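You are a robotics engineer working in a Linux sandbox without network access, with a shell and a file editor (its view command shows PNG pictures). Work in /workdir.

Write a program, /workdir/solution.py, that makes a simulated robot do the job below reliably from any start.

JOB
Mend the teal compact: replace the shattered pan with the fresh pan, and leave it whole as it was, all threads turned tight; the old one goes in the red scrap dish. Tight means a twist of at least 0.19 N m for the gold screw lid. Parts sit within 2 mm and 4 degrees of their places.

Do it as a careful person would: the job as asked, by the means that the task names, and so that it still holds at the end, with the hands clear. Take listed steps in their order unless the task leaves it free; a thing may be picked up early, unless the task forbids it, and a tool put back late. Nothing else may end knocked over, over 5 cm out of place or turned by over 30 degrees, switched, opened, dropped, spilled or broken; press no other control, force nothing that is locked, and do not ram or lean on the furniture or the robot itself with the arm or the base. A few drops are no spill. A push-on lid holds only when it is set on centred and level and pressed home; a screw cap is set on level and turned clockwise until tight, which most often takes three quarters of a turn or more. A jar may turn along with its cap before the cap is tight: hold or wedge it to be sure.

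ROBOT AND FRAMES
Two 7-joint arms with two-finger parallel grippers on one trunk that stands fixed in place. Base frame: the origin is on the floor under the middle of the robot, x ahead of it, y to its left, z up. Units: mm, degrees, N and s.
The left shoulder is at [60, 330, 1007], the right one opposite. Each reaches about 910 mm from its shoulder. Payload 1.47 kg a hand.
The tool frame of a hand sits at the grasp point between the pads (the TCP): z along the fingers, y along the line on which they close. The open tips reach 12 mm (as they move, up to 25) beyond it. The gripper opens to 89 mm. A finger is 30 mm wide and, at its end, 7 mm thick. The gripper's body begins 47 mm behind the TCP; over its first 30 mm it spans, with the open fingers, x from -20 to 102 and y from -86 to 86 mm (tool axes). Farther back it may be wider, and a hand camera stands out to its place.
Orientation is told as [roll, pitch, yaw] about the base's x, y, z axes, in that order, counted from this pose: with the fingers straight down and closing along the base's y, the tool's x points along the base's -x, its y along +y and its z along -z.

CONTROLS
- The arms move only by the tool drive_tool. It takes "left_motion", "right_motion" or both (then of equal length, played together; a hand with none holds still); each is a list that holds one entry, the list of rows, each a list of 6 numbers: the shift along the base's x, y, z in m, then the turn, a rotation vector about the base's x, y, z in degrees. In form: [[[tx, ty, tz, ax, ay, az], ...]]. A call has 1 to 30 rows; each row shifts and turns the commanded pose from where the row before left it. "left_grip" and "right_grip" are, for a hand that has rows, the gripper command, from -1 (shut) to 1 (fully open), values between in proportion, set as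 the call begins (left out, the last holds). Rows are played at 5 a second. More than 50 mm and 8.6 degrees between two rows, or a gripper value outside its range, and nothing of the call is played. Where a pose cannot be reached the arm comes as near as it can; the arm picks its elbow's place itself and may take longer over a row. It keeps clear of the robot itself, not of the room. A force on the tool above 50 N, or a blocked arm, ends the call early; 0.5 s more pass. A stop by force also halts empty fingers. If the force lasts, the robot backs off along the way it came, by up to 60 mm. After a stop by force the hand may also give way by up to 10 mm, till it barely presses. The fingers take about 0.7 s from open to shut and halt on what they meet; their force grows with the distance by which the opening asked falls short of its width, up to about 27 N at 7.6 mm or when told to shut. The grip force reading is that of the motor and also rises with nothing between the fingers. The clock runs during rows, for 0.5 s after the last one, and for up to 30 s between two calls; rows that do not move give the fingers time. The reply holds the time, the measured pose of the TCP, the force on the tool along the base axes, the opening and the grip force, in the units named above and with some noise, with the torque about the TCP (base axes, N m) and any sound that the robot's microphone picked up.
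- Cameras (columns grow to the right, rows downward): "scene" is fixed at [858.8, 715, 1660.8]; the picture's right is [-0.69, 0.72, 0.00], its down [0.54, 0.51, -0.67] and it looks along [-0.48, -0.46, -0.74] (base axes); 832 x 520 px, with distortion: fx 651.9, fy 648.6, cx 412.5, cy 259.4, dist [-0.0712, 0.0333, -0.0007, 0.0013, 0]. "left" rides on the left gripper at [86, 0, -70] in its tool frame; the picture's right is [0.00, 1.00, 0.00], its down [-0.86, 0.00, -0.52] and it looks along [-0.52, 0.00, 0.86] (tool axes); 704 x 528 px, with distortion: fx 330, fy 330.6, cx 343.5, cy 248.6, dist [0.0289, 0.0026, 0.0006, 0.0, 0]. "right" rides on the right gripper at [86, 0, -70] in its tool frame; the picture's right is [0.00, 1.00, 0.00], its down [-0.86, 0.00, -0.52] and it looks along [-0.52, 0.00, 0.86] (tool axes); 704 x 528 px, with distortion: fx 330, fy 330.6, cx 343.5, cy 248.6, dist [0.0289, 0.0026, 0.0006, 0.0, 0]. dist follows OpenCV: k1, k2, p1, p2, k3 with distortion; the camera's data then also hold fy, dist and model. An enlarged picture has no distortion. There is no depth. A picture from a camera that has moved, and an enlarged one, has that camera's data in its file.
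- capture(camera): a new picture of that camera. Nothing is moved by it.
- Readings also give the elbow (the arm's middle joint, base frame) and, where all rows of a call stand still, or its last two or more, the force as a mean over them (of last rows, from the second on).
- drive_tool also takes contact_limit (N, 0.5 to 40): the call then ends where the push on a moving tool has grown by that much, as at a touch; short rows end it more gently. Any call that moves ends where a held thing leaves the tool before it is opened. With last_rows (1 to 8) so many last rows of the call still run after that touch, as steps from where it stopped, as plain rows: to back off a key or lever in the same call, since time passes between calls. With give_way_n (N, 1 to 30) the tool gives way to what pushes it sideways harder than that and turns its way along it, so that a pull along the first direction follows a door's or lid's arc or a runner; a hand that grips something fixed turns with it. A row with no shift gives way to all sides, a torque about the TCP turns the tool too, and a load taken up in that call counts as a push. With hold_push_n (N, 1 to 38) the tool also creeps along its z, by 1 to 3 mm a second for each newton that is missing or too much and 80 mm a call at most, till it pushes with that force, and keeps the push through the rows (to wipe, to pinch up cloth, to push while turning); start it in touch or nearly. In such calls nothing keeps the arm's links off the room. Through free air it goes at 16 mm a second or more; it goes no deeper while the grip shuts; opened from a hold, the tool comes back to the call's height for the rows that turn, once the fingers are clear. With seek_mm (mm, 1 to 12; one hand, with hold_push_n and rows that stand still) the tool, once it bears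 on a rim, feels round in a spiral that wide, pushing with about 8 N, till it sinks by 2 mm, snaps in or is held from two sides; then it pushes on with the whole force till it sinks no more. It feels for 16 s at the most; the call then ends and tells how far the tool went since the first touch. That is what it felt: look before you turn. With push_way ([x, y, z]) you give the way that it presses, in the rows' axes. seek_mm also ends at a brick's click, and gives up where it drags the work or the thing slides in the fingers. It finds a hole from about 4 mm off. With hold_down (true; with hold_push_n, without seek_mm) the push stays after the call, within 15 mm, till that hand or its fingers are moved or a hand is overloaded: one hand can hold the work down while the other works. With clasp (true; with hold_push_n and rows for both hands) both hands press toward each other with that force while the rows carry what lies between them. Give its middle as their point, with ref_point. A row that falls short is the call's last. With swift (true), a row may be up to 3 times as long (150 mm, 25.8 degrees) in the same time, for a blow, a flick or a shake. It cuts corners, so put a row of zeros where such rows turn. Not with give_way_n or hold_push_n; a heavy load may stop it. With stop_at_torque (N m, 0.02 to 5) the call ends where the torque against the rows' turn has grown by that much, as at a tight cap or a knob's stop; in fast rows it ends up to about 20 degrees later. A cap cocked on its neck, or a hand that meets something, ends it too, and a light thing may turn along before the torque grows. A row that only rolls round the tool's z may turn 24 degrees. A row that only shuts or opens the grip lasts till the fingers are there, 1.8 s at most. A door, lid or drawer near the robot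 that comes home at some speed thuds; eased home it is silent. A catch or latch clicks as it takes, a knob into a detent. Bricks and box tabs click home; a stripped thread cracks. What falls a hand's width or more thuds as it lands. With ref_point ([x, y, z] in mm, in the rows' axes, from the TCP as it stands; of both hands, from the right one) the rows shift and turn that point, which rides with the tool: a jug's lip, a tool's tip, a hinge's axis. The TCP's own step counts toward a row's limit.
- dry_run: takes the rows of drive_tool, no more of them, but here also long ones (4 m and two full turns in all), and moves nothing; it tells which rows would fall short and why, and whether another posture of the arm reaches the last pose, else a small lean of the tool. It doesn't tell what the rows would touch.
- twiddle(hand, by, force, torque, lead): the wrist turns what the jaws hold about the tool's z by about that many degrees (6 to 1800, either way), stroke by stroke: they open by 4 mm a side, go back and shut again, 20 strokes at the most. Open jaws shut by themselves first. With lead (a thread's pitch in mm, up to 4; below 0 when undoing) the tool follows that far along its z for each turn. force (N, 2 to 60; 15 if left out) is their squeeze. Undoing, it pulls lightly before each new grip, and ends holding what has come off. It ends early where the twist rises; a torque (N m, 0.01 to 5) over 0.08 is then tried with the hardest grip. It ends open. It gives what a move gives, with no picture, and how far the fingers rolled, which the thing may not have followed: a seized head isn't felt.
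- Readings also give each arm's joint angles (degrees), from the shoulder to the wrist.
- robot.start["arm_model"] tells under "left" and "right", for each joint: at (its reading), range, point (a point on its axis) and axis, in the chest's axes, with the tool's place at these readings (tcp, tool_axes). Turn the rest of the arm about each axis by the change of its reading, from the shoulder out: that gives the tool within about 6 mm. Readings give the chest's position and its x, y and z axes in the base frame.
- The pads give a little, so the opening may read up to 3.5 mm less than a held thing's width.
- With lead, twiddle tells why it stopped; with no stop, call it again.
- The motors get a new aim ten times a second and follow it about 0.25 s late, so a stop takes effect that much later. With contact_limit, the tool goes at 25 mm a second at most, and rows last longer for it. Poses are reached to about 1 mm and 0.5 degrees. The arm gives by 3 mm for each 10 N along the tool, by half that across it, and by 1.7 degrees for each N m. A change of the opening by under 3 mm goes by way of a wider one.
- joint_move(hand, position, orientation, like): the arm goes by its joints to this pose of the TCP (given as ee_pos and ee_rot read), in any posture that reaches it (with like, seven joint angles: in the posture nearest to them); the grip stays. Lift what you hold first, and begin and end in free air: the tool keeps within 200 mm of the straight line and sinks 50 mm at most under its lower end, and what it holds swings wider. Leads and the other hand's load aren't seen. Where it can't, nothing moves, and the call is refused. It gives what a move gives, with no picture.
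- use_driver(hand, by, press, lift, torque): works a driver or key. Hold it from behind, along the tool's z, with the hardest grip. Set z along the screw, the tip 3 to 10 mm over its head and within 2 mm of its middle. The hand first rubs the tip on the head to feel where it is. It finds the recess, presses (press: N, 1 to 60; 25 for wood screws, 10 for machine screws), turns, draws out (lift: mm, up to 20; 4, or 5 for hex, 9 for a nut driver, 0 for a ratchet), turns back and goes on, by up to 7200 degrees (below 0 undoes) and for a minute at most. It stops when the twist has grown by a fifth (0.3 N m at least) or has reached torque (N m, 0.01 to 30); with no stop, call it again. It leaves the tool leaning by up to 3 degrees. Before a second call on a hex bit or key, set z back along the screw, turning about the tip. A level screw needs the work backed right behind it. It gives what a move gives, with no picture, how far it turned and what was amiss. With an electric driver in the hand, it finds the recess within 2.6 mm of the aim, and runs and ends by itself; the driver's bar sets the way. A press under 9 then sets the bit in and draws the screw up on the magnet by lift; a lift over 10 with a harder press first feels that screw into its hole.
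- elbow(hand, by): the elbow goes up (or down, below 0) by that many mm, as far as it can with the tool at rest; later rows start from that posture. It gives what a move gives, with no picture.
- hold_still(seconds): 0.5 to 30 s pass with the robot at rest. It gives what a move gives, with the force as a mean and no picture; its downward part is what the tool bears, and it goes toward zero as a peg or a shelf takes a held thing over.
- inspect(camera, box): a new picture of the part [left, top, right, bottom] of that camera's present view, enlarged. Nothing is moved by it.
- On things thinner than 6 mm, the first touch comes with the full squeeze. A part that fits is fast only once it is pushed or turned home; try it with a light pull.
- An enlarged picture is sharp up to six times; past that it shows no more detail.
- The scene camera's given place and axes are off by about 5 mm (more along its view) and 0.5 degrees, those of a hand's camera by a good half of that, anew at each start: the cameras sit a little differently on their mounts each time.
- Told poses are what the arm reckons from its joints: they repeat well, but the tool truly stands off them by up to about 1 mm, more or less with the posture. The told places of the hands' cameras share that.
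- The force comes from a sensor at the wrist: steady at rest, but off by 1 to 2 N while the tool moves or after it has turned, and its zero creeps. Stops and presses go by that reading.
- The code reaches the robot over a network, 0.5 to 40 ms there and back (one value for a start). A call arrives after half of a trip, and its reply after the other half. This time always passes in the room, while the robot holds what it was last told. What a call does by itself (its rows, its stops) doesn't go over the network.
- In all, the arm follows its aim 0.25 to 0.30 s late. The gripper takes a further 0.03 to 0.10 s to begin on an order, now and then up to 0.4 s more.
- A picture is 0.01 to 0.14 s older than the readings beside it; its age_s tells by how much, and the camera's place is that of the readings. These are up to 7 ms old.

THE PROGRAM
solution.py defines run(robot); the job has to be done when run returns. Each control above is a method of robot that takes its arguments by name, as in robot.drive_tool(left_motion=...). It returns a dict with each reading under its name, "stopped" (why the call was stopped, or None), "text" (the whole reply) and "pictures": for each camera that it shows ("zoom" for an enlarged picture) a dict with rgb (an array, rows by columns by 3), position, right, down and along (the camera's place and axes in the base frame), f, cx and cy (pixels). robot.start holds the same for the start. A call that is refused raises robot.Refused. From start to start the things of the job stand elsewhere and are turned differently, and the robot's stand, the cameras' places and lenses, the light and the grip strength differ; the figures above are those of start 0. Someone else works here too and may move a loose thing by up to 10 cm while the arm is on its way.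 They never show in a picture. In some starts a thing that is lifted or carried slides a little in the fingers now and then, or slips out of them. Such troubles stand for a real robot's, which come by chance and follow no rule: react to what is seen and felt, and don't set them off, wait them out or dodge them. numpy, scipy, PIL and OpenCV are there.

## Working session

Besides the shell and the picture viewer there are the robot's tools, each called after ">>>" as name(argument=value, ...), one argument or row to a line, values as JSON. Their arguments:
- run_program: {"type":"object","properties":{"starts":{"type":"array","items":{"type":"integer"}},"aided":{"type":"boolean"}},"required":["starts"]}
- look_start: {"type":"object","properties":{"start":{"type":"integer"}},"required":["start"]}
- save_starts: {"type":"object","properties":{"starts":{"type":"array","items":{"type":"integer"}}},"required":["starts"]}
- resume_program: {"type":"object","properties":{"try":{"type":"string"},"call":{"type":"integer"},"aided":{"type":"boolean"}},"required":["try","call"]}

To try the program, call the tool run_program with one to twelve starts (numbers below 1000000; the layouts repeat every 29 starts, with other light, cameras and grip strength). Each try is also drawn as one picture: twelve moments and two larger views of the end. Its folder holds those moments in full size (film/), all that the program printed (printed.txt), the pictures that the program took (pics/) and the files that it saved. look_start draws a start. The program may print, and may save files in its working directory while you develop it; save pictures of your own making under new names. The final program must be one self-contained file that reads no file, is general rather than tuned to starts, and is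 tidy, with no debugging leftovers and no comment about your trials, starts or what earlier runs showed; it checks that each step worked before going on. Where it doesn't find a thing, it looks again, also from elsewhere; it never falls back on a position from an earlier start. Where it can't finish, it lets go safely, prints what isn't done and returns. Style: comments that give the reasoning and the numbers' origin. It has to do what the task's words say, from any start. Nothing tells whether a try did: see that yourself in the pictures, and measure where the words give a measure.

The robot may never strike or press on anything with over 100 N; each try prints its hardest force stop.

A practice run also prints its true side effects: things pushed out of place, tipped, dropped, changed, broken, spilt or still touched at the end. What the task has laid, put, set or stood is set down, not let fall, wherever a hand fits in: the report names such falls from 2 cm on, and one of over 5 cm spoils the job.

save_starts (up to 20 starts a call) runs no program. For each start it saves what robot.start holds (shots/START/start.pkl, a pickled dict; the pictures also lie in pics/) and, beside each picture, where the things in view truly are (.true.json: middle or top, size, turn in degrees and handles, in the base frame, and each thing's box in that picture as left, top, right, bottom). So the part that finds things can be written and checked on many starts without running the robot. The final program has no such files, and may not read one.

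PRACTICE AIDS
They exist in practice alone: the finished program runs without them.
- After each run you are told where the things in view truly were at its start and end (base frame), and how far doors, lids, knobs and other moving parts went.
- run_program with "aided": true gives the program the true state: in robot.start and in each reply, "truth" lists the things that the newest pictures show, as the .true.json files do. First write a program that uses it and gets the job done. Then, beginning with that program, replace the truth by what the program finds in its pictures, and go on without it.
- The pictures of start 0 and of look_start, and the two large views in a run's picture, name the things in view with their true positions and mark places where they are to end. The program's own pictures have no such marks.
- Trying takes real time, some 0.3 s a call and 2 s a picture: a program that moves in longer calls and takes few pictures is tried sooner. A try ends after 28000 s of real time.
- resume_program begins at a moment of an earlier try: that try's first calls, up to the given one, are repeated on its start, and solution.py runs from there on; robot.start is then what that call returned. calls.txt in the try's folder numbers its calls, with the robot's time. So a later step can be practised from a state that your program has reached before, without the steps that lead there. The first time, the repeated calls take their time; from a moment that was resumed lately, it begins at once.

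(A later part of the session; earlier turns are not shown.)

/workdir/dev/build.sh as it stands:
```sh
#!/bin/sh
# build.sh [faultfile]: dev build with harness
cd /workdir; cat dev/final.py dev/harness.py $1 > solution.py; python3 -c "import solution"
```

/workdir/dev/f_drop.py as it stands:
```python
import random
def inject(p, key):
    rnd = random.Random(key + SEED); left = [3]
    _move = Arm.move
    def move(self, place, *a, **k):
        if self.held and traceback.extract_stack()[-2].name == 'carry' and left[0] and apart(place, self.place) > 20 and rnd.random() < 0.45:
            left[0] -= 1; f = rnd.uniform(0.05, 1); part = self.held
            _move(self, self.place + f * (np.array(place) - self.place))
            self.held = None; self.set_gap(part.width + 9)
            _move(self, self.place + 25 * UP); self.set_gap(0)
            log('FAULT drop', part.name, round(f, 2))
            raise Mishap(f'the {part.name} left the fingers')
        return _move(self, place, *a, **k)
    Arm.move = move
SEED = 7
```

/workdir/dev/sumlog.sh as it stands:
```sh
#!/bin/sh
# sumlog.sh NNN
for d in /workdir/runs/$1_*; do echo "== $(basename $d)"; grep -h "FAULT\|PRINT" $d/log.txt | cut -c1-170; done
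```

>>> run_program(
  starts=[214788,1111,610009,715482,331876,309122,202,2007],
  aided=true,
)

```text
start 214788: the program ran to its end; ended at 187 s after 158 calls; force stops 0; side effects: none; picture: runs/059_start214788/film.png
truly, at the start (base frame, mm): fresh pan middle [628.0, 65.0, 780.0], turned -90.0 degrees; gold screw lid middle [628.0, -50.0, 786.0], turned -90.0 degrees; shattered pan middle [628.0, -50.0, 784.0], turned -90.0 degrees; scrap dish top [616.0, -175.0, 772.0], turned -90.0 degrees; red scrap dish middle [616.0, -175.0, 776.0], turned -90.0 degrees; small work board middle [588.0, -50.0, 767.0], turned -90.0 degrees; teal compact middle [628.0, -50.0, 775.0], turned -90.0 degrees
truly, at the end (base frame, mm): fresh pan middle [629.0, -50.0, 784.0], turned -94.0 degrees; gold screw lid middle [628.0, -50.0, 786.0], turned 142.0 degrees; shattered pan middle [616.0, -175.0, 777.0], turned -89.0 degrees; scrap dish top [616.0, -175.0, 772.0], turned -90.0 degrees; red scrap dish middle [616.0, -175.0, 776.0], turned -90.0 degrees; small work board middle [588.0, -50.0, 767.0], turned -90.0 degrees; teal compact middle [628.0, -50.0, 775.0], turned -91.0 degrees
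truly, parts that move: palette lid turns from 0 (shut) to 180 (open) degrees: 180 at the start, 180 to 180 on the way, 180 at the end
The compact is mended; its lid was tightened with 0.28 N m.

start 1111: the program ran to its end; ended at 221 s after 180 calls; force stops 0; side effects: none; picture: runs/059_start1111/film.png
truly, at the start (base frame, mm): fresh pan middle [628.0, 165.0, 780.0], turned -90.0 degrees; gold screw lid middle [628.0, 50.0, 786.0], turned -90.0 degrees; shattered pan middle [628.0, 50.0, 784.0], turned -90.0 degrees; scrap dish top [616.0, -75.0, 772.0], turned -90.0 degrees; red scrap dish middle [616.0, -75.0, 776.0], turned -90.0 degrees; small work board middle [588.0, 50.0, 767.0], turned -90.0 degrees; teal compact middle [628.0, 50.0, 775.0], turned -90.0 degrees
truly, at the end (base frame, mm): fresh pan middle [628.0, 50.0, 784.0], turned -91.0 degrees; gold screw lid middle [628.0, 50.0, 786.0], turned 95.0 degrees; shattered pan middle [618.0, -72.0, 777.0], turned -89.0 degrees; scrap dish top [616.0, -75.0, 772.0], turned -90.0 degrees; red scrap dish middle [616.0, -75.0, 776.0], turned -90.0 degrees; small work board middle [588.0, 50.0, 767.0], turned -90.0 degrees; teal compact middle [628.0, 50.0, 775.0], turned -91.0 degrees
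truly, parts that move: palette lid turns from 0 (shut) to 180 (open) degrees: 180 at the start, 180 to 180 on the way, 180 at the end
The compact is mended; its lid was tightened with 0.28 N m.

start 610009: the program ran to its end; ended at 236 s after 185 calls; force stops 0; side effects: none; picture: runs/059_start610009/film.png
truly, at the start (base frame, mm): fresh pan middle [628.0, 165.0, 780.0], turned -90.0 degrees; gold screw lid middle [628.0, 50.0, 786.0], turned -90.0 degrees; shattered pan middle [628.0, 50.0, 784.0], turned -90.0 degrees; scrap dish top [616.0, -75.0, 772.0], turned -90.0 degrees; red scrap dish middle [616.0, -75.0, 776.0], turned -90.0 degrees; small work board middle [588.0, 50.0, 767.0], turned -90.0 degrees; teal compact middle [628.0, 50.0, 775.0], turned -90.0 degrees
truly, at the end (base frame, mm): fresh pan middle [628.0, 50.0, 784.0], turned -92.0 degrees; gold screw lid middle [628.0, 50.0, 786.0], turned 91.0 degrees; shattered pan middle [615.0, -75.0, 777.0], turned -89.0 degrees; scrap dish top [616.0, -75.0, 772.0], turned -90.0 degrees; red scrap dish middle [616.0, -75.0, 776.0], turned -90.0 degrees; small work board middle [588.0, 50.0, 767.0], turned -90.0 degrees; teal compact middle [628.0, 50.0, 775.0], turned -91.0 degrees
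truly, parts that move: palette lid turns from 0 (shut) to 180 (open) degrees: 180 at the start, 180 to 180 on the way, 180 at the end
The compact is mended; its lid was tightened with 0.30 N m.

start 715482: the program ran to its end; ended at 229 s after 181 calls; force stops 0; side effects: none; picture: runs/059_start715482/film.png
truly, at the start (base frame, mm): fresh pan middle [628.0, 165.0, 780.0], turned -90.0 degrees; gold screw lid middle [628.0, 50.0, 786.0], turned -90.0 degrees; shattered pan middle [628.0, 50.0, 784.0], turned -90.0 degrees; scrap dish top [616.0, -75.0, 772.0], turned -90.0 degrees; red scrap dish middle [616.0, -75.0, 776.0], turned -90.0 degrees; small work board middle [588.0, 50.0, 767.0], turned -90.0 degrees; teal compact middle [628.0, 50.0, 775.0], turned -90.0 degrees
truly, at the end (base frame, mm): fresh pan middle [628.0, 50.0, 784.0], turned -91.0 degrees; gold screw lid middle [628.0, 50.0, 786.0], turned 103.0 degrees; shattered pan middle [618.0, -75.0, 777.0], turned -89.0 degrees; scrap dish top [616.0, -75.0, 772.0], turned -90.0 degrees; red scrap dish middle [616.0, -75.0, 776.0], turned -90.0 degrees; small work board middle [588.0, 50.0, 767.0], turned -90.0 degrees; teal compact middle [628.0, 50.0, 775.0], turned -91.0 degrees
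truly, parts that move: palette lid turns from 0 (shut) to 180 (open) degrees: 180 at the start, 180 to 180 on the way, 180 at the end
The compact is mended; its lid was tightened with 0.30 N m.

start 331876: the program ran to its end; ended at 211 s after 170 calls; force stops 0; side effects: none; picture: runs/059_start331876/film.png
truly, at the start (base frame, mm): fresh pan middle [678.0, 215.0, 780.0], turned -90.0 degrees; gold screw lid middle [678.0, 100.0, 786.0], turned -90.0 degrees; shattered pan middle [678.0, 100.0, 784.0], turned -90.0 degrees; scrap dish top [666.0, -25.0, 772.0], turned -90.0 degrees; small work board middle [638.0, 100.0, 767.0], turned -90.0 degrees; teal compact middle [678.0, 100.0, 775.0], turned -90.0 degrees; red scrap dish middle [666.0, -25.0, 776.0], turned -90.0 degrees
truly, at the end (base frame, mm): fresh pan middle [679.0, 99.0, 784.0], turned -92.0 degrees; gold screw lid middle [680.0, 99.0, 786.0], turned 107.0 degrees; shattered pan middle [668.0, -26.0, 777.0], turned -89.0 degrees; scrap dish top [667.0, -26.0, 772.0], turned -90.0 degrees; small work board middle [640.0, 99.0, 767.0], turned -90.0 degrees; teal compact middle [680.0, 99.0, 775.0], turned -91.0 degrees
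truly, parts that move: palette lid turns from 0 (shut) to 180 (open) degrees: 180 at the start, 180 to 180 on the way, 180 at the end
The compact is mended; its lid was tightened with 0.30 N m.

start 309122: the program ran to its end; ended at 231 s after 182 calls; force stops 0; side effects: none; picture: runs/059_start309122/film.png
truly, at the start (base frame, mm): fresh pan middle [678.0, 115.0, 780.0], turned -90.0 degrees; gold screw lid middle [678.0, 0.0, 786.0], turned -90.0 degrees; shattered pan middle [678.0, 0.0, 784.0], turned -90.0 degrees; scrap dish top [666.0, -125.0, 772.0], turned -90.0 degrees; red scrap dish middle [666.0, -125.0, 776.0], turned -90.0 degrees; small work board middle [638.0, 0.0, 767.0], turned -90.0 degrees; teal compact middle [678.0, 0.0, 775.0], turned -90.0 degrees
truly, at the end (base frame, mm): fresh pan middle [678.0, -1.0, 784.0], turned -90.0 degrees; gold screw lid middle [678.0, -1.0, 786.0], turned 131.0 degrees; shattered pan middle [666.0, -126.0, 777.0], turned -89.0 degrees; scrap dish top [666.0, -126.0, 772.0], turned -90.0 degrees; red scrap dish middle [666.0, -126.0, 776.0], turned -90.0 degrees
truly, parts that move: palette lid turns from 0 (shut) to 180 (open) degrees: 180 at the start, 180 to 180 on the way, 180 at the end
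The compact is mended; its lid was tightened with 0.30 N m.

start 202: the program ran to its end; ended at 257 s after 203 calls; force stops 0; side effects: none; picture: runs/059_start202/film.png
truly, at the start (base frame, mm): fresh pan middle [678.0, 115.0, 780.0], turned -90.0 degrees; gold screw lid middle [678.0, 0.0, 786.0], turned -90.0 degrees; shattered pan middle [678.0, 0.0, 784.0], turned -90.0 degrees; scrap dish top [666.0, -125.0, 772.0], turned -90.0 degrees; red scrap dish middle [666.0, -125.0, 776.0], turned -90.0 degrees; small work board middle [638.0, 0.0, 767.0], turned -90.0 degrees; teal compact middle [678.0, 0.0, 775.0], turned -90.0 degrees
truly, at the end (base frame, mm): fresh pan middle [678.0, 0.0, 784.0], turned -90.0 degrees; gold screw lid middle [679.0, 0.0, 786.0], turned 104.0 degrees; shattered pan middle [666.0, -126.0, 777.0], turned -90.0 degrees; scrap dish top [666.0, -125.0, 772.0], turned -90.0 degrees; red scrap dish middle [666.0, -125.0, 776.0], turned -90.0 degrees
truly, parts that move: palette lid turns from 0 (shut) to 180 (open) degrees: 180 at the start, 180 to 180 on the way, 180 at the end
The compact is mended; its lid was tightened with 0.29 N m.

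start 2007: the program ran to its end; ended at 200 s after 163 calls; force stops 0; side effects: none; picture: runs/059_start2007/film.png
truly, at the start (base frame, mm): fresh pan middle [678.0, 215.0, 780.0], turned -90.0 degrees; gold screw lid middle [678.0, 100.0, 786.0], turned -90.0 degrees; shattered pan middle [678.0, 100.0, 784.0], turned -90.0 degrees; scrap dish top [666.0, -25.0, 772.0], turned -90.0 degrees; red scrap dish middle [666.0, -25.0, 776.0], turned -90.0 degrees
truly, at the end (base frame, mm): fresh pan middle [680.0, 99.0, 784.0], turned -92.0 degrees; gold screw lid middle [679.0, 99.0, 786.0], turned 119.0 degrees; shattered pan middle [668.0, -28.0, 777.0], turned -89.0 degrees; scrap dish top [667.0, -25.0, 772.0], turned -90.0 degrees; small work board middle [639.0, 100.0, 767.0], turned -90.0 degrees; teal compact middle [679.0, 99.0, 775.0], turned -91.0 degrees
truly, parts that move: palette lid turns from 0 (shut) to 180 (open) degrees: 180 at the start, 180 to 180 on the way, 180 at the end
The compact is mended; its lid was tightened with 0.28 N m.
```

```bash
cd /workdir && cp dev/final.py solution.py && sh dev/sumlog.sh 059; grep -h TEAL runs/059_*/log.txt | sort | head -8; grep -n "fresh \[" runs/059_start214788/log.txt | cut -c1-330
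```

```text
== 059_start1111
FAULT gains [np.float64(1.07), np.float64(0.96), np.float64(0.97)]
PRINT The compact is mended; its lid was tightened with 0.28 N m.
== 059_start2007
FAULT gains [np.float64(1.04), np.float64(1.07), np.float64(0.92)]
PRINT The compact is mended; its lid was tightened with 0.28 N m.
== 059_start202
FAULT gains [np.float64(0.74), np.float64(0.82), np.float64(0.84)]
PRINT The compact is mended; its lid was tightened with 0.29 N m.
== 059_start214788
FAULT gains [np.float64(1.05), np.float64(1.0), np.float64(0.95)]
PRINT The compact is mended; its lid was tightened with 0.28 N m.
== 059_start309122
FAULT gains [np.float64(1.25), np.float64(1.17), np.float64(1.1)]
PRINT The compact is mended; its lid was tightened with 0.30 N m.
== 059_start331876
FAULT gains [np.float64(1.1), np.float64(1.17), np.float64(1.25)]
PRINT The compact is mended; its lid was tightened with 0.30 N m.
== 059_start610009
FAULT gains [np.float64(0.86), np.float64(0.8), np.float64(0.72)]
PRINT The compact is mended; its lid was tightened with 0.30 N m.
== 059_start715482
FAULT gains [np.float64(0.95), np.float64(1.0), np.float64(1.06)]
PRINT The compact is mended; its lid was tightened with 0.30 N m.
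  TEAL 0.48 gold lid cast [0.87, 0.98, 1.15]
  TEAL 0.49 gold lid cast [1.08, 1.06, 0.85]
  TEAL 0.49 gold lid cast [1.17, 0.98, 0.84]
  TEAL 0.53 gold lid cast [0.96, 0.97, 1.05]
  TEAL 0.53 gold lid cast [0.96, 0.97, 1.05]
  TEAL 0.53 gold lid cast [1.16, 0.99, 0.83]
  TEAL 0.54 gold lid cast [1.01, 1.0, 0.98]
  TEAL 0.55 gold lid cast [0.87, 0.99, 1.14]
77:92 r close_in/grip/set_gap 113.4 [629.2, 64.5, 804.3] [-0.1, 0.1, 109.9] F [0.4, 0.0, 0.0] T -0.01 gap 44.0 ['fresh [628.0, 65.0, 780.0] y-90.0 t1'] 
78:93 r pick_up/lift/rise 114.7 [628.7, 64.8, 824.2] [-0.2, 0.1, 109.9] F [0.4, 0.1, -0.5] T 0.0 gap 44.0 ['fresh [628.0, 65.0, 800.0] y-90.0 t1'] 
79:94 r sight_compact/stop_short_of/carry 116.0 [608.1, 4.7, 823.4] [0.2, -0.3, 109.9] F [0.3, -0.1, -0.6] T -0.01 gap 44.0 ['fresh [607.0, 6.0, 800.0] y-90.0 t2'] 
80:96 inspect ['fresh [607.0, 5.0, 799.0] y-90.0 t2']
82:97 r seat_fresh_pan/set_down/carry 117.7 [629.1, -51.4, 824.2] [-0.1, 0.3, 110.0] F [0.3, -0.2, 0.1] T -0.01 gap 44.0 ['fresh [628.0, -51.0, 800.0] y-90.0 t1'] 
84:100 r seat_fresh_pan/set_down/come_down 119.3 [628.8, -51.5, 817.5] [0.0, -0.3, 110.0] F [-0.1, -0.4, -0.8] T 0.0 gap 44.0 ['fresh [628.0, -50.0, 794.0] y-90.0 t2'] 
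85:101 r seat_fresh_pan/set_down/come_down 120.3 [628.8, -51.9, 812.0] [0.0, 0.3, 110.0] F [0.1, 0.5, 0.2] T -0.01 gap 44.0 ['fresh [628.0, -51.0, 788.0] y-90.0 t2'] 
86:102 r set_down/feel_down/rise 122.2 [629.0, -51.5, 808.2] [-0.1, 0.3, 110.0] F [-0.3, -0.4, 0.4] T 0.01 gap 44.0 ['fresh [628.0, -51.0, 785.0] y-90.0 t2'] stopped in row 7 (right hand): the force on the tool changed by as much as was asked; the commanded pose now lies on the row's line, as far along as t
88:104 r let_go/release/set_gap 124.3 [629.1, -51.4, 808.1] [-0.1, 0.3, 110.0] F [0.0, -0.4, -0.1] T 0.0 gap 57.7 ['fresh [628.0, -50.0, 784.0] y-91.0 t0'] 
106:125 r set_down/feel_down/rise 146.2 [629.5, -51.8, 807.0] [0.0, -0.1, -34.2] F [-0.5, 0.6, -0.5] T -0.02 gap 56.4 ['fresh [629.0, -50.0, 784.0] y-93.0 t0', 'screw [629.0, -50.0, 788.0] y133.0 t0', 'teal [629.0, -50.0, 775.0] y-90.0 t0'] stopped in row 6 (right hand): the force on the tool changed by as much as was asked; the
114:133 r regrip/grip/set_gap 161.0 [629.9, -52.5, 805.9] [-0.1, -0.1, -34.1] F [-0.9, 2.1, 0.1] T -0.04 gap 56.7 ['fresh [628.0, -51.0, 784.0] y-93.0 t0', 'screw [628.0, -51.0, 787.0] y-76.0 t0', 'shatt [616.0, -175.0, 777.0] y-89.0 t0', 'teal [628.0, -51.0, 775.0] y-90.0 t0'] 
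115:134 r close_compact/screw_down/rise 161.7 [630.3, -52.4, 805.6] [0.0, -0.2, -34.1] F [-3.1, -0.4, 6.3] T 0.02 gap 56.7 ['fresh [629.0, -51.0, 784.0] y-93.0 t0'] 
116:135 r close_compact/screw_down/turn 166.4 [628.4, -51.7, 805.1] [0.0, -0.3, -168.5] F [-1.3, 0.3, -2.2] T -0.15 gap 56.7 ['fresh [629.0, -50.0, 784.0] y-92.0 t0', 'screw [628.0, -50.0, 786.0] y149.0 t0', 'teal [628.0, -50.0, 775.0] y-89.0 t0'] stopped in row 21 (right hand): the torque grew by the amount asked; the commanded
121:140 r regrip/grip/set_gap 172.2 [629.4, -51.7, 805.4] [-0.3, 0.1, -34.2] F [-1.4, 2.1, -0.2] T -0.06 gap 56.7 ['fresh [629.0, -51.0, 784.0] y-92.0 t0', 'screw [628.0, -51.0, 786.0] y149.0 t0', 'teal [628.0, -51.0, 775.0] y-89.0 t0'] 
124:143 r close_compact/screw_down/turn 174.4 [629.3, -51.7, 805.4] [-0.2, 0.1, -37.5] F [-2.2, 1.8, 1.6] T 0.22 gap 56.7 ['fresh [629.0, -50.0, 784.0] y-94.0 t0', 'screw [628.0, -50.0, 786.0] y146.0 t0'] 
125:144 r close_compact/screw_down/turn 175.1 [629.3, -51.7, 805.4] [-0.2, 0.1, -39.6] F [-2.2, 1.8, 1.8] T 0.26 gap 56.7 ['fresh [629.0, -51.0, 784.0] y-94.0 t0'] 
127:146 r let_go/release/set_gap 176.8 [629.8, -52.9, 804.1] [-0.2, 0.1, -42.4] F [0.0, 0.0, -0.6] T 0.0 gap 70.7 ['fresh [629.0, -50.0, 784.0] y-94.0 t0'] 
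```

```bash
cd /workdir && sed -n '/seat_fresh_pan\|LOOK . fresh/,$p' runs/059_start214788/log.txt | tail -75 | cut -c1-260
```

```text
72 r scrap_old_pan/set_down/carry 96.2 [616.4, -174.2, 822.3] [0.1, 0.1, 101.1] F [0.8, -0.5, -0.2] T -0.01 gap 43.7 ['shatt [616.0, -173.0, 799.0] y-89.0 t0'] 
  LOOK r shattered pan [ 615.8 -173.9  804.1] tilt 0.7 err [-0.2 -0.9  0.1] q [0.75] mount [-0.9 -0.3 -2.6]
75 r scrap_old_pan/set_down/come_down 98.2 [616.6, -174.7, 810.3] [-0.5, 0.2, 101.1] F [0.0, 0.4, 0.2] T 0.0 gap 43.7 ['shatt [616.0, -174.0, 787.0] y-89.0 t1'] 
76 r scrap_old_pan/set_down/come_down 99.1 [616.4, -175.5, 805.8] [0.1, -0.1, 101.1] F [-0.4, 0.3, -0.2] T 0.0 gap 43.7 ['shatt [616.0, -174.0, 782.0] y-89.0 t0'] 
77 r set_down/feel_down/rise 101.3 [616.4, -175.6, 800.4] [0.2, -0.1, 101.1] F [0.0, 0.0, 0.1] T -0.01 gap 43.7 ['shatt [616.0, -174.0, 777.0] y-89.0 t0'] stopped in row 9 (right hand): the force on the tool changed by as much as was asked; the commanded pose 
78 r set_down/feel_down/rise 102.4 [616.4, -175.6, 800.3] [0.2, -0.1, 101.1] F [0.3, 0.5, 0.1] T 0.0 gap 43.7  stopped in row 3 (right hand): the force on the tool changed by as much as was asked; the commanded pose now lies on the row's line, as far along as 
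79 r let_go/release/set_gap 103.3 [616.3, -175.6, 800.3] [0.2, -0.1, 101.1] F [0.0, 0.4, 0.1] T 0.01 gap 57.7  
80 r scrap_old_pan/let_go/rise 104.2 [616.5, -175.4, 825.7] [0.1, -0.1, 101.1] F [0.3, -0.2, 0.3] T 0.0 gap 57.7  
81 r locate/hover 105.0 [615.9, -175.8, 824.3] [0.2, -0.1, 101.1] F [0.6, 0.7, 0.0] T 0.0 gap 57.7  
  LOOK r shattered pan [ 616.  -175.4  782.6] tilt 0.6 err [ 0.  -1.4  0.6] q [0.85] mount [-0.9 -0.3 -2.6]
86 r pick_up/locate/hover 107.7 [630.1, 65.4, 828.8] [0.0, 0.2, 109.9] F [0.3, -0.4, 0.5] T 0.01 gap 57.7  
  LOOK r fresh pan [628.9  64.2 786. ] tilt 0.6 err [ 0.9 -0.8  1. ] q [0.88] mount [-0.9 -0.3 -2.6]
89 r seat_fresh_pan/pick_up/close_in 109.1 [629.5, 64.9, 828.1] [0.0, 0.2, 109.9] F [0.2, 0.2, 0.4] T 0.0 gap 57.7  
90 r pick_up/close_in/come_down 111.0 [628.0, 64.4, 808.9] [0.1, -0.3, 109.9] F [-0.9, -0.2, 0.0] T 0.0 gap 57.7  
91 r pick_up/close_in/come_down 111.9 [629.4, 64.8, 804.8] [-0.2, 0.1, 109.9] F [0.4, -0.5, 0.1] T -0.02 gap 57.7  
92 r close_in/grip/set_gap 113.4 [629.2, 64.5, 804.3] [-0.1, 0.1, 109.9] F [0.4, 0.0, 0.0] T -0.01 gap 44.0 ['fresh [628.0, 65.0, 780.0] y-90.0 t1'] 
93 r pick_up/lift/rise 114.7 [628.7, 64.8, 824.2] [-0.2, 0.1, 109.9] F [0.4, 0.1, -0.5] T 0.0 gap 44.0 ['fresh [628.0, 65.0, 800.0] y-90.0 t1'] 
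94 r sight_compact/stop_short_of/carry 116.0 [608.1, 4.7, 823.4] [0.2, -0.3, 109.9] F [0.3, -0.1, -0.6] T -0.01 gap 44.0 ['fresh [607.0, 6.0, 800.0] y-90.0 t2'] 
96 inspect ['fresh [607.0, 5.0, 799.0] y-90.0 t2']
  LOOK r empty compact [628.3 -51.8 783. ] tilt 1.0 err [ 0.3 -1.8  1. ] q [0.76] mount [-0.9 -0.3 -2.6]
97 r seat_fresh_pan/set_down/carry 117.7 [629.1, -51.4, 824.2] [-0.1, 0.3, 110.0] F [0.3, -0.2, 0.1] T -0.01 gap 44.0 ['fresh [628.0, -51.0, 800.0] y-90.0 t1'] 
  LOOK r fresh pan [628.9 -51.6 805.8] tilt 1.2 err [ 0.9 -0.6  0.8] q [0.74] mount [-0.9 -0.3 -2.6]
100 r seat_fresh_pan/set_down/come_down 119.3 [628.8, -51.5, 817.5] [0.0, -0.3, 110.0] F [-0.1, -0.4, -0.8] T 0.0 gap 44.0 ['fresh [628.0, -50.0, 794.0] y-90.0 t2'] 
101 r seat_fresh_pan/set_down/come_down 120.3 [628.8, -51.9, 812.0] [0.0, 0.3, 110.0] F [0.1, 0.5, 0.2] T -0.01 gap 44.0 ['fresh [628.0, -51.0, 788.0] y-90.0 t2'] 
102 r set_down/feel_down/rise 122.2 [629.0, -51.5, 808.2] [-0.1, 0.3, 110.0] F [-0.3, -0.4, 0.4] T 0.01 gap 44.0 ['fresh [628.0, -51.0, 785.0] y-90.0 t2'] stopped in row 7 (right hand): the force on the tool changed by as much as was asked; the commanded pose 
103 r set_down/feel_down/rise 123.4 [629.2, -51.4, 808.2] [-0.1, 0.3, 110.0] F [0.3, -0.1, 0.5] T 0.0 gap 44.0  stopped in row 3 (right hand): the force on the tool changed by as much as was asked; the commanded pose now lies on the row's line, as far along as
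104 r let_go/release/set_gap 124.3 [629.1, -51.4, 808.1] [-0.1, 0.3, 110.0] F [0.0, -0.4, -0.1] T 0.0 gap 57.7 ['fresh [628.0, -50.0, 784.0] y-91.0 t0'] 
105 r seat_fresh_pan/let_go/rise 125.2 [628.8, -51.5, 833.0] [-0.1, 0.3, 110.0] F [0.1, 0.0, -0.3] T 0.0 gap 57.7  
106 r locate/hover 125.9 [627.7, -52.2, 831.8] [0.0, -0.2, 110.0] F [0.1, -0.2, 0.1] T 0.0 gap 57.7  
  LOOK r fresh pan [628.9 -51.6 790.1] tilt 0.5 err [ 0.9 -1.6  1.1] q [0.86] mount [-0.9 -0.3 -2.6]
109 r pick_up/locate/hover 128.9 [539.8, -69.6, 824.8] [0.2, 0.3, 178.2] F [-0.3, -0.1, -0.7] T 0.0 gap 70.7  
  LOOK r gold lid [539.1 -70.8 782.4] tilt 0.4 err [ 0.1 -1.8  0.4] q [0.85] mount [-0.9 -0.3 -2.6]
112 r take_lid/pick_up/close_in 130.4 [539.3, -71.1, 824.6] [-0.3, 0.0, 178.6] F [0.4, 0.2, -0.9] T -0.01 gap 70.7  
113 r pick_up/close_in/come_down 132.7 [539.3, -70.5, 797.4] [0.0, -0.4, 178.5] F [-0.3, 0.1, 0.0] T 0.0 gap 70.7  
114 r pick_up/close_in/come_down 133.6 [539.4, -70.2, 793.6] [0.2, 0.3, 178.5] F [0.2, 0.0, 0.3] T -0.01 gap 70.4  
115 r close_in/grip/set_gap 135.1 [539.3, -70.2, 793.6] [0.2, 0.3, 178.5] F [0.0, -0.1, -0.2] T -0.01 gap 56.4  
116 r pick_up/lift/rise 136.6 [539.3, -71.1, 820.3] [0.2, 0.3, 178.5] F [0.0, -0.1, -0.3] T -0.01 gap 56.4 ['screw [539.0, -70.0, 801.0] y-14.0 t0'] 
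117 r sight_compact/stop_short_of/carry 137.5 [567.6, -50.0, 820.0] [0.1, 0.1, 178.5] F [-0.3, -0.3, 0.1] T -0.01 gap 56.4 ['screw [567.0, -49.0, 801.0] y-14.0 t0'] 
  LOOK r fresh pan [629.6 -52.4 789.8] tilt 0.5 err [ 1.6 -2.4  0.8] q [0.88] mount [-0.9 -0.3 -2.6]
120 r close_compact/set_down/carry 142.3 [630.9, -51.6, 819.8] [-0.2, 0.0, -34.1] F [-0.3, 0.1, 2.5] T 0.03 gap 56.4 ['screw [630.0, -50.0, 801.0] y133.0 t0'] 
122 inspect ['screw [629.0, -50.0, 801.0] y133.0 t0']
  LOOK r gold lid [630.  -51.2 808.3] tilt 0.6 err [ 1.  -1.2  0.3] q [0.79] mount [-0.9 -0.3 -2.6]
123 r close_compact/set_down/come_down 143.6 [630.5, -53.0, 817.4] [-0.1, -0.1, -34.3] F [0.5, -0.4, -0.3] T 0.0 gap 56.4 ['screw [630.0, -52.0, 799.0] y133.0 t0'] 
124 r close_compact/set_down/come_down 144.5 [630.6, -51.9, 811.0] [-0.2, -0.1, -34.3] F [-0.1, 0.1, 0.0] T 0.0 gap 56.4 ['screw [629.0, -51.0, 792.0] y133.0 t0'] 
125 r set_down/feel_down/rise 146.2 [629.5, -51.8, 807.0] [0.0, -0.1, -34.2] F [-0.5, 0.6, -0.5] T -0.02 gap 56.4 ['fresh [629.0, -50.0, 784.0] y-93.0 t0', 'screw [629.0, -50.0, 788.0] y133.0 t0', 'teal [629.0, -50.0, 775.0] y-90.0 t0'] stopped in row 6 (right
126 r set_down/feel_down/rise 147.2 [629.5, -51.9, 807.0] [0.0, -0.1, -34.2] F [-0.4, 0.2, 0.0] T -0.01 gap 56.4 ['screw [629.0, -51.0, 788.0] y133.0 t0', 'teal [629.0, -51.0, 775.0] y-90.0 t0'] stopped in row 3 (right hand): the force on the tool changed by a
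127 r close_compact/screw_down/rise 147.9 [629.5, -51.9, 806.9] [0.1, -0.1, -34.2] F [-2.7, -0.5, 4.5] T -0.02 gap 56.4  
128 r close_compact/screw_down/turn 154.5 [629.7, -51.5, 806.0] [-0.1, -0.2, 115.8] F [-1.4, -1.0, 1.7] T 0.01 gap 56.4 ['screw [629.0, -50.0, 787.0] y-76.0 t0', 'teal [629.0, -50.0, 775.0] y-90.0 t0'] 
129 r regrip/release/set_gap 155.4 [629.5, -50.9, 803.7] [-0.1, -0.2, 115.8] F [0.1, -0.2, -2.1] T -0.03 gap 70.4  
130 r close_compact/screw_down/regrip 156.1 [628.8, -52.2, 805.7] [-0.1, -0.2, 115.8] F [0.4, 0.1, -1.7] T -0.03 gap 70.4  
131 r screw_down/regrip/turn 158.8 [629.3, -51.7, 805.6] [0.3, 0.1, -33.9] F [0.1, 0.0, 0.0] T -0.01 gap 70.4  
132 r close_compact/screw_down/regrip 159.6 [630.0, -53.1, 805.4] [0.2, 0.1, -34.2] F [0.1, 0.2, 0.3] T -0.01 gap 70.4  
133 r regrip/grip/set_gap 161.0 [629.9, -52.5, 805.9] [-0.1, -0.1, -34.1] F [-0.9, 2.1, 0.1] T -0.04 gap 56.7 ['fresh [628.0, -51.0, 784.0] y-93.0 t0', 'screw [628.0, -51.0, 787.0] y-76.0 t0', 'shatt [616.0, -175.0, 777.0] y-89.0 t0', 'teal [628.0, -51.0, 775.
134 r close_compact/screw_down/rise 161.7 [630.3, -52.4, 805.6] [0.0, -0.2, -34.1] F [-3.1, -0.4, 6.3] T 0.02 gap 56.7 ['fresh [629.0, -51.0, 784.0] y-93.0 t0'] 
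135 r close_compact/screw_down/turn 166.4 [628.4, -51.7, 805.1] [0.0, -0.3, -168.5] F [-1.3, 0.3, -2.2] T -0.15 gap 56.7 ['fresh [629.0, -50.0, 784.0] y-92.0 t0', 'screw [628.0, -50.0, 786.0] y149.0 t0', 'teal [628.0, -50.0, 775.0] y-89.0 t0'] stopped in row 2
136 r regrip/release/set_gap 167.3 [628.9, -52.7, 805.2] [0.0, -0.3, -168.2] F [0.4, 0.0, -2.6] T -0.03 gap 70.7  
137 r close_compact/screw_down/regrip 168.1 [629.4, -52.0, 804.9] [-0.1, 0.0, -168.1] F [0.4, 0.4, -2.6] T -0.03 gap 70.7  
138 r screw_down/regrip/turn 170.1 [629.7, -51.7, 805.9] [0.3, 0.0, -33.9] F [0.1, 0.3, -0.1] T 0.0 gap 70.7  
139 r close_compact/screw_down/regrip 170.8 [629.6, -52.1, 805.1] [-0.3, 0.3, -34.1] F [-0.2, 0.3, -0.4] T 0.0 gap 70.7  
140 r regrip/grip/set_gap 172.2 [629.4, -51.7, 805.4] [-0.3, 0.1, -34.2] F [-1.4, 2.1, -0.2] T -0.06 gap 56.7 ['fresh [629.0, -51.0, 784.0] y-92.0 t0', 'screw [628.0, -51.0, 786.0] y149.0 t0', 'teal [628.0, -51.0, 775.0] y-89.0 t0'] 
141 r close_compact/screw_down/rise 172.9 [629.5, -51.7, 805.4] [-0.4, 0.0, -34.2] F [-1.9, 2.2, 1.2] T -0.08 gap 56.7  
142 r close_compact/screw_down/turn 173.7 [629.3, -51.7, 805.4] [-0.2, 0.1, -36.0] F [-1.9, 1.8, 1.4] T 0.15 gap 56.7 ['teal [628.0, -50.0, 775.0] y-91.0 t0'] 
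143 r close_compact/screw_down/turn 174.4 [629.3, -51.7, 805.4] [-0.2, 0.1, -37.5] F [-2.2, 1.8, 1.6] T 0.22 gap 56.7 ['fresh [629.0, -50.0, 784.0] y-94.0 t0', 'screw [628.0, -50.0, 786.0] y146.0 t0'] 
144 r close_compact/screw_down/turn 175.1 [629.3, -51.7, 805.4] [-0.2, 0.1, -39.6] F [-2.2, 1.8, 1.8] T 0.26 gap 56.7 ['fresh [629.0, -51.0, 784.0] y-94.0 t0'] 
145 r close_compact/screw_down/turn 175.8 [629.4, -51.7, 805.4] [-0.2, 0.1, -41.4] F [-1.8, 1.8, 1.2] T 0.28 gap 56.7  
146 r let_go/release/set_gap 176.8 [629.8, -52.9, 804.1] [-0.2, 0.1, -42.4] F [0.0, 0.0, -0.6] T 0.0 gap 70.7 ['fresh [629.0, -50.0, 784.0] y-94.0 t0'] 
147 r close_compact/let_go/rise 177.7 [629.4, -52.4, 829.4] [-0.2, 0.2, -42.4] F [-0.4, -0.4, -0.2] T 0.0 gap 70.7  
148 r locate/hover/rise 178.4 [629.4, -52.1, 838.4] [-0.2, 0.1, -42.4] F [-0.1, 0.0, -0.4] T 0.0 gap 70.7  
149 r locate/hover 179.1 [629.7, -52.9, 838.1] [-0.2, 0.1, -42.4] F [0.0, 0.0, -0.4] T -0.01 gap 70.7  
  LOOK r gold lid [628.9 -51.4 793.8] tilt 0.1 err [ 0.9 -1.4  0.8] q [0.75] mount [-0.9 -0.3 -2.6]
152 r <module>/overlook 184.1 [546.5, -175.3, 990.9] [0.0, 11.8, -179.8] F [-0.3, 0.0, -2.3] T -0.05 gap 88.7  
  LOOK r shattered pan [ 616.2 -175.6  782.5] tilt 5.0 err [ 0.2 -0.6  0.5] q [0.92] mount [-0.9 -0.3 -2.6]
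PRINT The compact is mended; its lid was tightened with 0.28 N m.
157 r <module>/stand_back/withdraw 185.7 [546.3, -175.3, 1041.0] [0.0, 12.1, -179.7] F [0.5, -0.2, -2.4] T -0.04 gap 88.7  
158 r <module>/stand_back/withdraw 187.0 [459.6, -330.1, 1037.4] [-0.2, 0.1, -179.9] F [-0.1, -0.7, -2.0] T -0.03 gap 88.7  
```

```bash
cd /workdir && sh dev/build.sh dev/f_drop.py
```

```text
(no output)
```

>>> run_program(
  starts=[214788,1111,610009,715482,331876,309122,202,2007],
  aided=true,
)

```text
start 214788: the program ran to its end; ended at 244 s after 195 calls; force stops 0; side effects: none; picture: runs/060_start214788/film.png
truly, at the start (base frame, mm): fresh pan middle [628.0, 65.0, 780.0], turned -90.0 degrees; gold screw lid middle [628.0, -50.0, 786.0], turned -90.0 degrees; shattered pan middle [628.0, -50.0, 784.0], turned -90.0 degrees; scrap dish top [616.0, -175.0, 772.0], turned -90.0 degrees; red scrap dish middle [616.0, -175.0, 776.0], turned -90.0 degrees; small work board middle [588.0, -50.0, 767.0], turned -90.0 degrees; teal compact middle [628.0, -50.0, 775.0], turned -90.0 degrees
truly, at the end (base frame, mm): fresh pan middle [628.0, -51.0, 784.0], turned -91.0 degrees; gold screw lid middle [628.0, -50.0, 786.0], turned 144.0 degrees; shattered pan middle [613.0, -189.0, 777.0], turned -89.0 degrees; scrap dish top [616.0, -175.0, 772.0], turned -90.0 degrees; red scrap dish middle [616.0, -175.0, 776.0], turned -90.0 degrees; small work board middle [588.0, -50.0, 767.0], turned -90.0 degrees; teal compact middle [628.0, -50.0, 775.0], turned -91.0 degrees
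truly, parts that move: palette lid turns from 0 (shut) to 180 (open) degrees: 180 at the start, 180 to 180 on the way, 180 at the end
While trying to take off the gold lid: the gold lid left the fingers.
While trying to put the shattered pan in the red dish: the shattered pan left the fingers.
While trying to put the shattered pan in the red dish: the shattered pan left the fingers.
The compact is mended; its lid was tightened with 0.28 N m.

start 1111: the program ran to its end; ended at 263 s after 217 calls; force stops 0; side effects: none; picture: runs/060_start1111/film.png
truly, at the start (base frame, mm): fresh pan middle [628.0, 165.0, 780.0], turned -90.0 degrees; gold screw lid middle [628.0, 50.0, 786.0], turned -90.0 degrees; shattered pan middle [628.0, 50.0, 784.0], turned -90.0 degrees; scrap dish top [616.0, -75.0, 772.0], turned -90.0 degrees; red scrap dish middle [616.0, -75.0, 776.0], turned -90.0 degrees; small work board middle [588.0, 50.0, 767.0], turned -90.0 degrees; teal compact middle [628.0, 50.0, 775.0], turned -90.0 degrees
truly, at the end (base frame, mm): fresh pan middle [629.0, 49.0, 784.0], turned -86.0 degrees; gold screw lid middle [629.0, 50.0, 786.0], turned 96.0 degrees; shattered pan middle [619.0, -74.0, 777.0], turned -89.0 degrees; scrap dish top [616.0, -75.0, 772.0], turned -90.0 degrees; red scrap dish middle [616.0, -75.0, 776.0], turned -90.0 degrees; small work board middle [589.0, 50.0, 767.0], turned -90.0 degrees; teal compact middle [629.0, 50.0, 775.0], turned -91.0 degrees
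truly, parts that move: palette lid turns from 0 (shut) to 180 (open) degrees: 180 at the start, 180 to 180 on the way, 180 at the end
While trying to take off the gold lid: the gold lid left the fingers.
While trying to take off the gold lid: the gold lid left the fingers.
While trying to put the shattered pan in the red dish: the shattered pan left the fingers.
The compact is mended; its lid was tightened with 0.28 N m.

start 610009: the program ran to its end; ended at 275 s after 216 calls; force stops 0; side effects: none; picture: runs/060_start610009/film.png
truly, at the start (base frame, mm): fresh pan middle [628.0, 165.0, 780.0], turned -90.0 degrees; gold screw lid middle [628.0, 50.0, 786.0], turned -90.0 degrees; shattered pan middle [628.0, 50.0, 784.0], turned -90.0 degrees; scrap dish top [616.0, -75.0, 772.0], turned -90.0 degrees; red scrap dish middle [616.0, -75.0, 776.0], turned -90.0 degrees; small work board middle [588.0, 50.0, 767.0], turned -90.0 degrees; teal compact middle [628.0, 50.0, 775.0], turned -90.0 degrees
truly, at the end (base frame, mm): fresh pan middle [629.0, 49.0, 784.0], turned -91.0 degrees; gold screw lid middle [629.0, 50.0, 786.0], turned 81.0 degrees; shattered pan middle [616.0, -76.0, 777.0], turned -89.0 degrees; scrap dish top [617.0, -75.0, 772.0], turned -90.0 degrees; red scrap dish middle [617.0, -75.0, 776.0], turned -90.0 degrees; small work board middle [589.0, 50.0, 767.0], turned -90.0 degrees; teal compact middle [629.0, 50.0, 775.0], turned -91.0 degrees
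truly, parts that move: palette lid turns from 0 (shut) to 180 (open) degrees: 180 at the start, 180 to 180 on the way, 180 at the end
While trying to take off the gold lid: the gold lid left the fingers.
While trying to take off the gold lid: the gold lid left the fingers.
While trying to take off the gold lid: the gold lid left the fingers.
The compact is mended; its lid was tightened with 0.29 N m.

start 715482: the program ran to its end; ended at 350 s after 286 calls; force stops 0; side effects: none; picture: runs/060_start715482/film.png
truly, at the start (base frame, mm): fresh pan middle [628.0, 165.0, 780.0], turned -90.0 degrees; gold screw lid middle [628.0, 50.0, 786.0], turned -90.0 degrees; shattered pan middle [628.0, 50.0, 784.0], turned -90.0 degrees; scrap dish top [616.0, -75.0, 772.0], turned -90.0 degrees; red scrap dish middle [616.0, -75.0, 776.0], turned -90.0 degrees; small work board middle [588.0, 50.0, 767.0], turned -90.0 degrees; teal compact middle [628.0, 50.0, 775.0], turned -90.0 degrees
truly, at the end (base frame, mm): fresh pan middle [628.0, 50.0, 784.0], turned -89.0 degrees; gold screw lid middle [628.0, 50.0, 786.0], turned 92.0 degrees; shattered pan middle [617.0, -75.0, 777.0], turned -89.0 degrees; scrap dish top [616.0, -75.0, 772.0], turned -90.0 degrees; red scrap dish middle [616.0, -75.0, 776.0], turned -90.0 degrees; small work board middle [588.0, 50.0, 767.0], turned -90.0 degrees; teal compact middle [628.0, 50.0, 775.0], turned -91.0 degrees
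truly, parts that move: palette lid turns from 0 (shut) to 180 (open) degrees: 180 at the start, 180 to 180 on the way, 180 at the end
While trying to set the fresh pan into the compact: the fresh pan left the fingers.
While trying to screw the gold lid on tight: the gold lid left the fingers.
While trying to screw the gold lid on tight: the gold lid left the fingers.
The compact is mended; its lid was tightened with 0.30 N m.

start 331876: the program ran to its end; ended at 301 s after 247 calls; force stops 0; side effects: none; picture: runs/060_start331876/film.png
truly, at the start (base frame, mm): fresh pan middle [678.0, 215.0, 780.0], turned -90.0 degrees; gold screw lid middle [678.0, 100.0, 786.0], turned -90.0 degrees; shattered pan middle [678.0, 100.0, 784.0], turned -90.0 degrees; scrap dish top [666.0, -25.0, 772.0], turned -90.0 degrees; small work board middle [638.0, 100.0, 767.0], turned -90.0 degrees; teal compact middle [678.0, 100.0, 775.0], turned -90.0 degrees; red scrap dish middle [666.0, -25.0, 776.0], turned -90.0 degrees
truly, at the end (base frame, mm): fresh pan middle [679.0, 99.0, 784.0], turned -95.0 degrees; gold screw lid middle [680.0, 99.0, 786.0], turned 114.0 degrees; shattered pan middle [669.0, -26.0, 777.0], turned -87.0 degrees; scrap dish top [667.0, -26.0, 772.0], turned -90.0 degrees; small work board middle [640.0, 99.0, 767.0], turned -90.0 degrees; teal compact middle [680.0, 99.0, 775.0], turned -91.0 degrees
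truly, parts that move: palette lid turns from 0 (shut) to 180 (open) degrees: 180 at the start, 180 to 180 on the way, 180 at the end
While trying to take off the gold lid: the gold lid left the fingers.
While trying to put the shattered pan in the red dish: the shattered pan left the fingers.
While trying to set the fresh pan into the compact: the fresh pan left the fingers.
The compact is mended; its lid was tightened with 0.30 N m.

start 309122: the program ran to its end; ended at 326 s after 253 calls; force stops 0; side effects: none; picture: runs/060_start309122/film.png
truly, at the start (base frame, mm): fresh pan middle [678.0, 115.0, 780.0], turned -90.0 degrees; gold screw lid middle [678.0, 0.0, 786.0], turned -90.0 degrees; shattered pan middle [678.0, 0.0, 784.0], turned -90.0 degrees; scrap dish top [666.0, -125.0, 772.0], turned -90.0 degrees; red scrap dish middle [666.0, -125.0, 776.0], turned -90.0 degrees; small work board middle [638.0, 0.0, 767.0], turned -90.0 degrees; teal compact middle [678.0, 0.0, 775.0], turned -90.0 degrees
truly, at the end (base frame, mm): fresh pan middle [678.0, 0.0, 784.0], turned -86.0 degrees; gold screw lid middle [678.0, 0.0, 786.0], turned 104.0 degrees; shattered pan middle [667.0, -125.0, 777.0], turned -86.0 degrees; scrap dish top [666.0, -125.0, 772.0], turned -90.0 degrees; red scrap dish middle [666.0, -125.0, 776.0], turned -90.0 degrees
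truly, parts that move: palette lid turns from 0 (shut) to 180 (open) degrees: 180 at the start, 180 to 180 on the way, 180 at the end
While trying to put the shattered pan in the red dish: the shattered pan left the fingers.
While trying to set the fresh pan into the compact: the fresh pan left the fingers.
While trying to screw the gold lid on tight: the gold lid left the fingers.
The compact is mended; its lid was tightened with 0.28 N m.

start 202: the program ran to its end; ended at 268 s after 217 calls; force stops 0; side effects: none; picture: runs/060_start202/film.png
truly, at the start (base frame, mm): fresh pan middle [678.0, 115.0, 780.0], turned -90.0 degrees; gold screw lid middle [678.0, 0.0, 786.0], turned -90.0 degrees; shattered pan middle [678.0, 0.0, 784.0], turned -90.0 degrees; scrap dish top [666.0, -125.0, 772.0], turned -90.0 degrees; red scrap dish middle [666.0, -125.0, 776.0], turned -90.0 degrees; small work board middle [638.0, 0.0, 767.0], turned -90.0 degrees; teal compact middle [678.0, 0.0, 775.0], turned -90.0 degrees
truly, at the end (base frame, mm): fresh pan middle [679.0, 0.0, 784.0], turned -91.0 degrees; gold screw lid middle [678.0, 0.0, 786.0], turned 98.0 degrees; shattered pan middle [669.0, -124.0, 777.0], turned -86.0 degrees; scrap dish top [666.0, -125.0, 772.0], turned -90.0 degrees; red scrap dish middle [666.0, -125.0, 776.0], turned -90.0 degrees
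truly, parts that move: palette lid turns from 0 (shut) to 180 (open) degrees: 180 at the start, 180 to 180 on the way, 180 at the end
While trying to take off the gold lid: the gold lid left the fingers.
While trying to take off the gold lid: the gold lid left the fingers.
While trying to put the shattered pan in the red dish: the shattered pan left the fingers.
The compact is mended; its lid was tightened with 0.28 N m.

start 2007: the program ran to its end; ended at 224 s after 187 calls; force stops 0; side effects: none; picture: runs/060_start2007/film.png
truly, at the start (base frame, mm): fresh pan middle [678.0, 215.0, 780.0], turned -90.0 degrees; gold screw lid middle [678.0, 100.0, 786.0], turned -90.0 degrees; shattered pan middle [678.0, 100.0, 784.0], turned -90.0 degrees; scrap dish top [666.0, -25.0, 772.0], turned -90.0 degrees; red scrap dish middle [666.0, -25.0, 776.0], turned -90.0 degrees
truly, at the end (base frame, mm): fresh pan middle [679.0, 100.0, 784.0], turned -96.0 degrees; gold screw lid middle [679.0, 100.0, 786.0], turned 108.0 degrees; shattered pan middle [643.0, -38.0, 777.0], turned -84.0 degrees; scrap dish top [667.0, -25.0, 772.0], turned -90.0 degrees; small work board middle [639.0, 100.0, 767.0], turned -90.0 degrees; teal compact middle [679.0, 100.0, 775.0], turned -91.0 degrees
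truly, parts that move: palette lid turns from 0 (shut) to 180 (open) degrees: 180 at the start, 180 to 180 on the way, 180 at the end
While trying to take off the gold lid: the gold lid left the fingers.
While trying to put the shattered pan in the red dish: the shattered pan left the fingers.
While trying to put the shattered pan in the red dish: a finger met something beside the shattered pan.
While trying to set the fresh pan into the compact: the fresh pan left the fingers.
The compact is mended; its lid was tightened with 0.30 N m.
```

```bash
cd /workdir && cp dev/final.py solution.py && sh dev/sumlog.sh 060
```

```text
== 060_start1111
FAULT drop gold lid 0.74
PRINT While trying to take off the gold lid: the gold lid left the fingers.
FAULT drop gold lid 0.87
PRINT While trying to take off the gold lid: the gold lid left the fingers.
FAULT drop shattered pan 0.07
PRINT While trying to put the shattered pan in the red dish: the shattered pan left the fingers.
PRINT The compact is mended; its lid was tightened with 0.28 N m.
== 060_start2007
FAULT drop gold lid 0.07
PRINT While trying to take off the gold lid: the gold lid left the fingers.
FAULT drop shattered pan 0.49
PRINT While trying to put the shattered pan in the red dish: the shattered pan left the fingers.
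PRINT While trying to put the shattered pan in the red dish: a finger met something beside the shattered pan.
FAULT drop fresh pan 0.62
PRINT While trying to set the fresh pan into the compact: the fresh pan left the fingers.
PRINT The compact is mended; its lid was tightened with 0.30 N m.
== 060_start202
FAULT drop gold lid 0.65
PRINT While trying to take off the gold lid: the gold lid left the fingers.
FAULT drop gold lid 0.24
PRINT While trying to take off the gold lid: the gold lid left the fingers.
FAULT drop shattered pan 0.08
PRINT While trying to put the shattered pan in the red dish: the shattered pan left the fingers.
PRINT The compact is mended; its lid was tightened with 0.28 N m.
== 060_start214788
FAULT drop gold lid 0.08
PRINT While trying to take off the gold lid: the gold lid left the fingers.
FAULT drop shattered pan 0.67
PRINT While trying to put the shattered pan in the red dish: the shattered pan left the fingers.
FAULT drop shattered pan 0.7
PRINT While trying to put the shattered pan in the red dish: the shattered pan left the fingers.
PRINT The compact is mended; its lid was tightened with 0.28 N m.
== 060_start309122
FAULT drop shattered pan 0.37
PRINT While trying to put the shattered pan in the red dish: the shattered pan left the fingers.
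FAULT drop fresh pan 0.99
PRINT While trying to set the fresh pan into the compact: the fresh pan left the fingers.
FAULT drop gold lid 0.91
PRINT While trying to screw the gold lid on tight: the gold lid left the fingers.
PRINT The compact is mended; its lid was tightened with 0.28 N m.
== 060_start331876
FAULT drop gold lid 0.45
PRINT While trying to take off the gold lid: the gold lid left the fingers.
FAULT drop shattered pan 0.19
PRINT While trying to put the shattered pan in the red dish: the shattered pan left the fingers.
FAULT drop fresh pan 0.22
PRINT While trying to set the fresh pan into the compact: the fresh pan left the fingers.
PRINT The compact is mended; its lid was tightened with 0.30 N m.
== 060_start610009
FAULT drop gold lid 0.09
PRINT While trying to take off the gold lid: the gold lid left the fingers.
FAULT drop gold lid 0.43
PRINT While trying to take off the gold lid: the gold lid left the fingers.
FAULT drop gold lid 0.5
PRINT While trying to take off the gold lid: the gold lid left the fingers.
PRINT The compact is mended; its lid was tightened with 0.29 N m.
== 060_start715482
FAULT drop fresh pan 0.49
PRINT While trying to set the fresh pan into the compact: the fresh pan left the fingers.
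FAULT drop gold lid 0.07
PRINT While trying to screw the gold lid on tight: the gold lid left the fingers.
FAULT drop gold lid 0.45
PRINT While trying to screw the gold lid on tight: the gold lid left the fingers.
PRINT The compact is mended; its lid was tightened with 0.30 N m.
```

```bash
cd /workdir && sh dev/build.sh dev/f_misc.py
```

```text
(no output)
```

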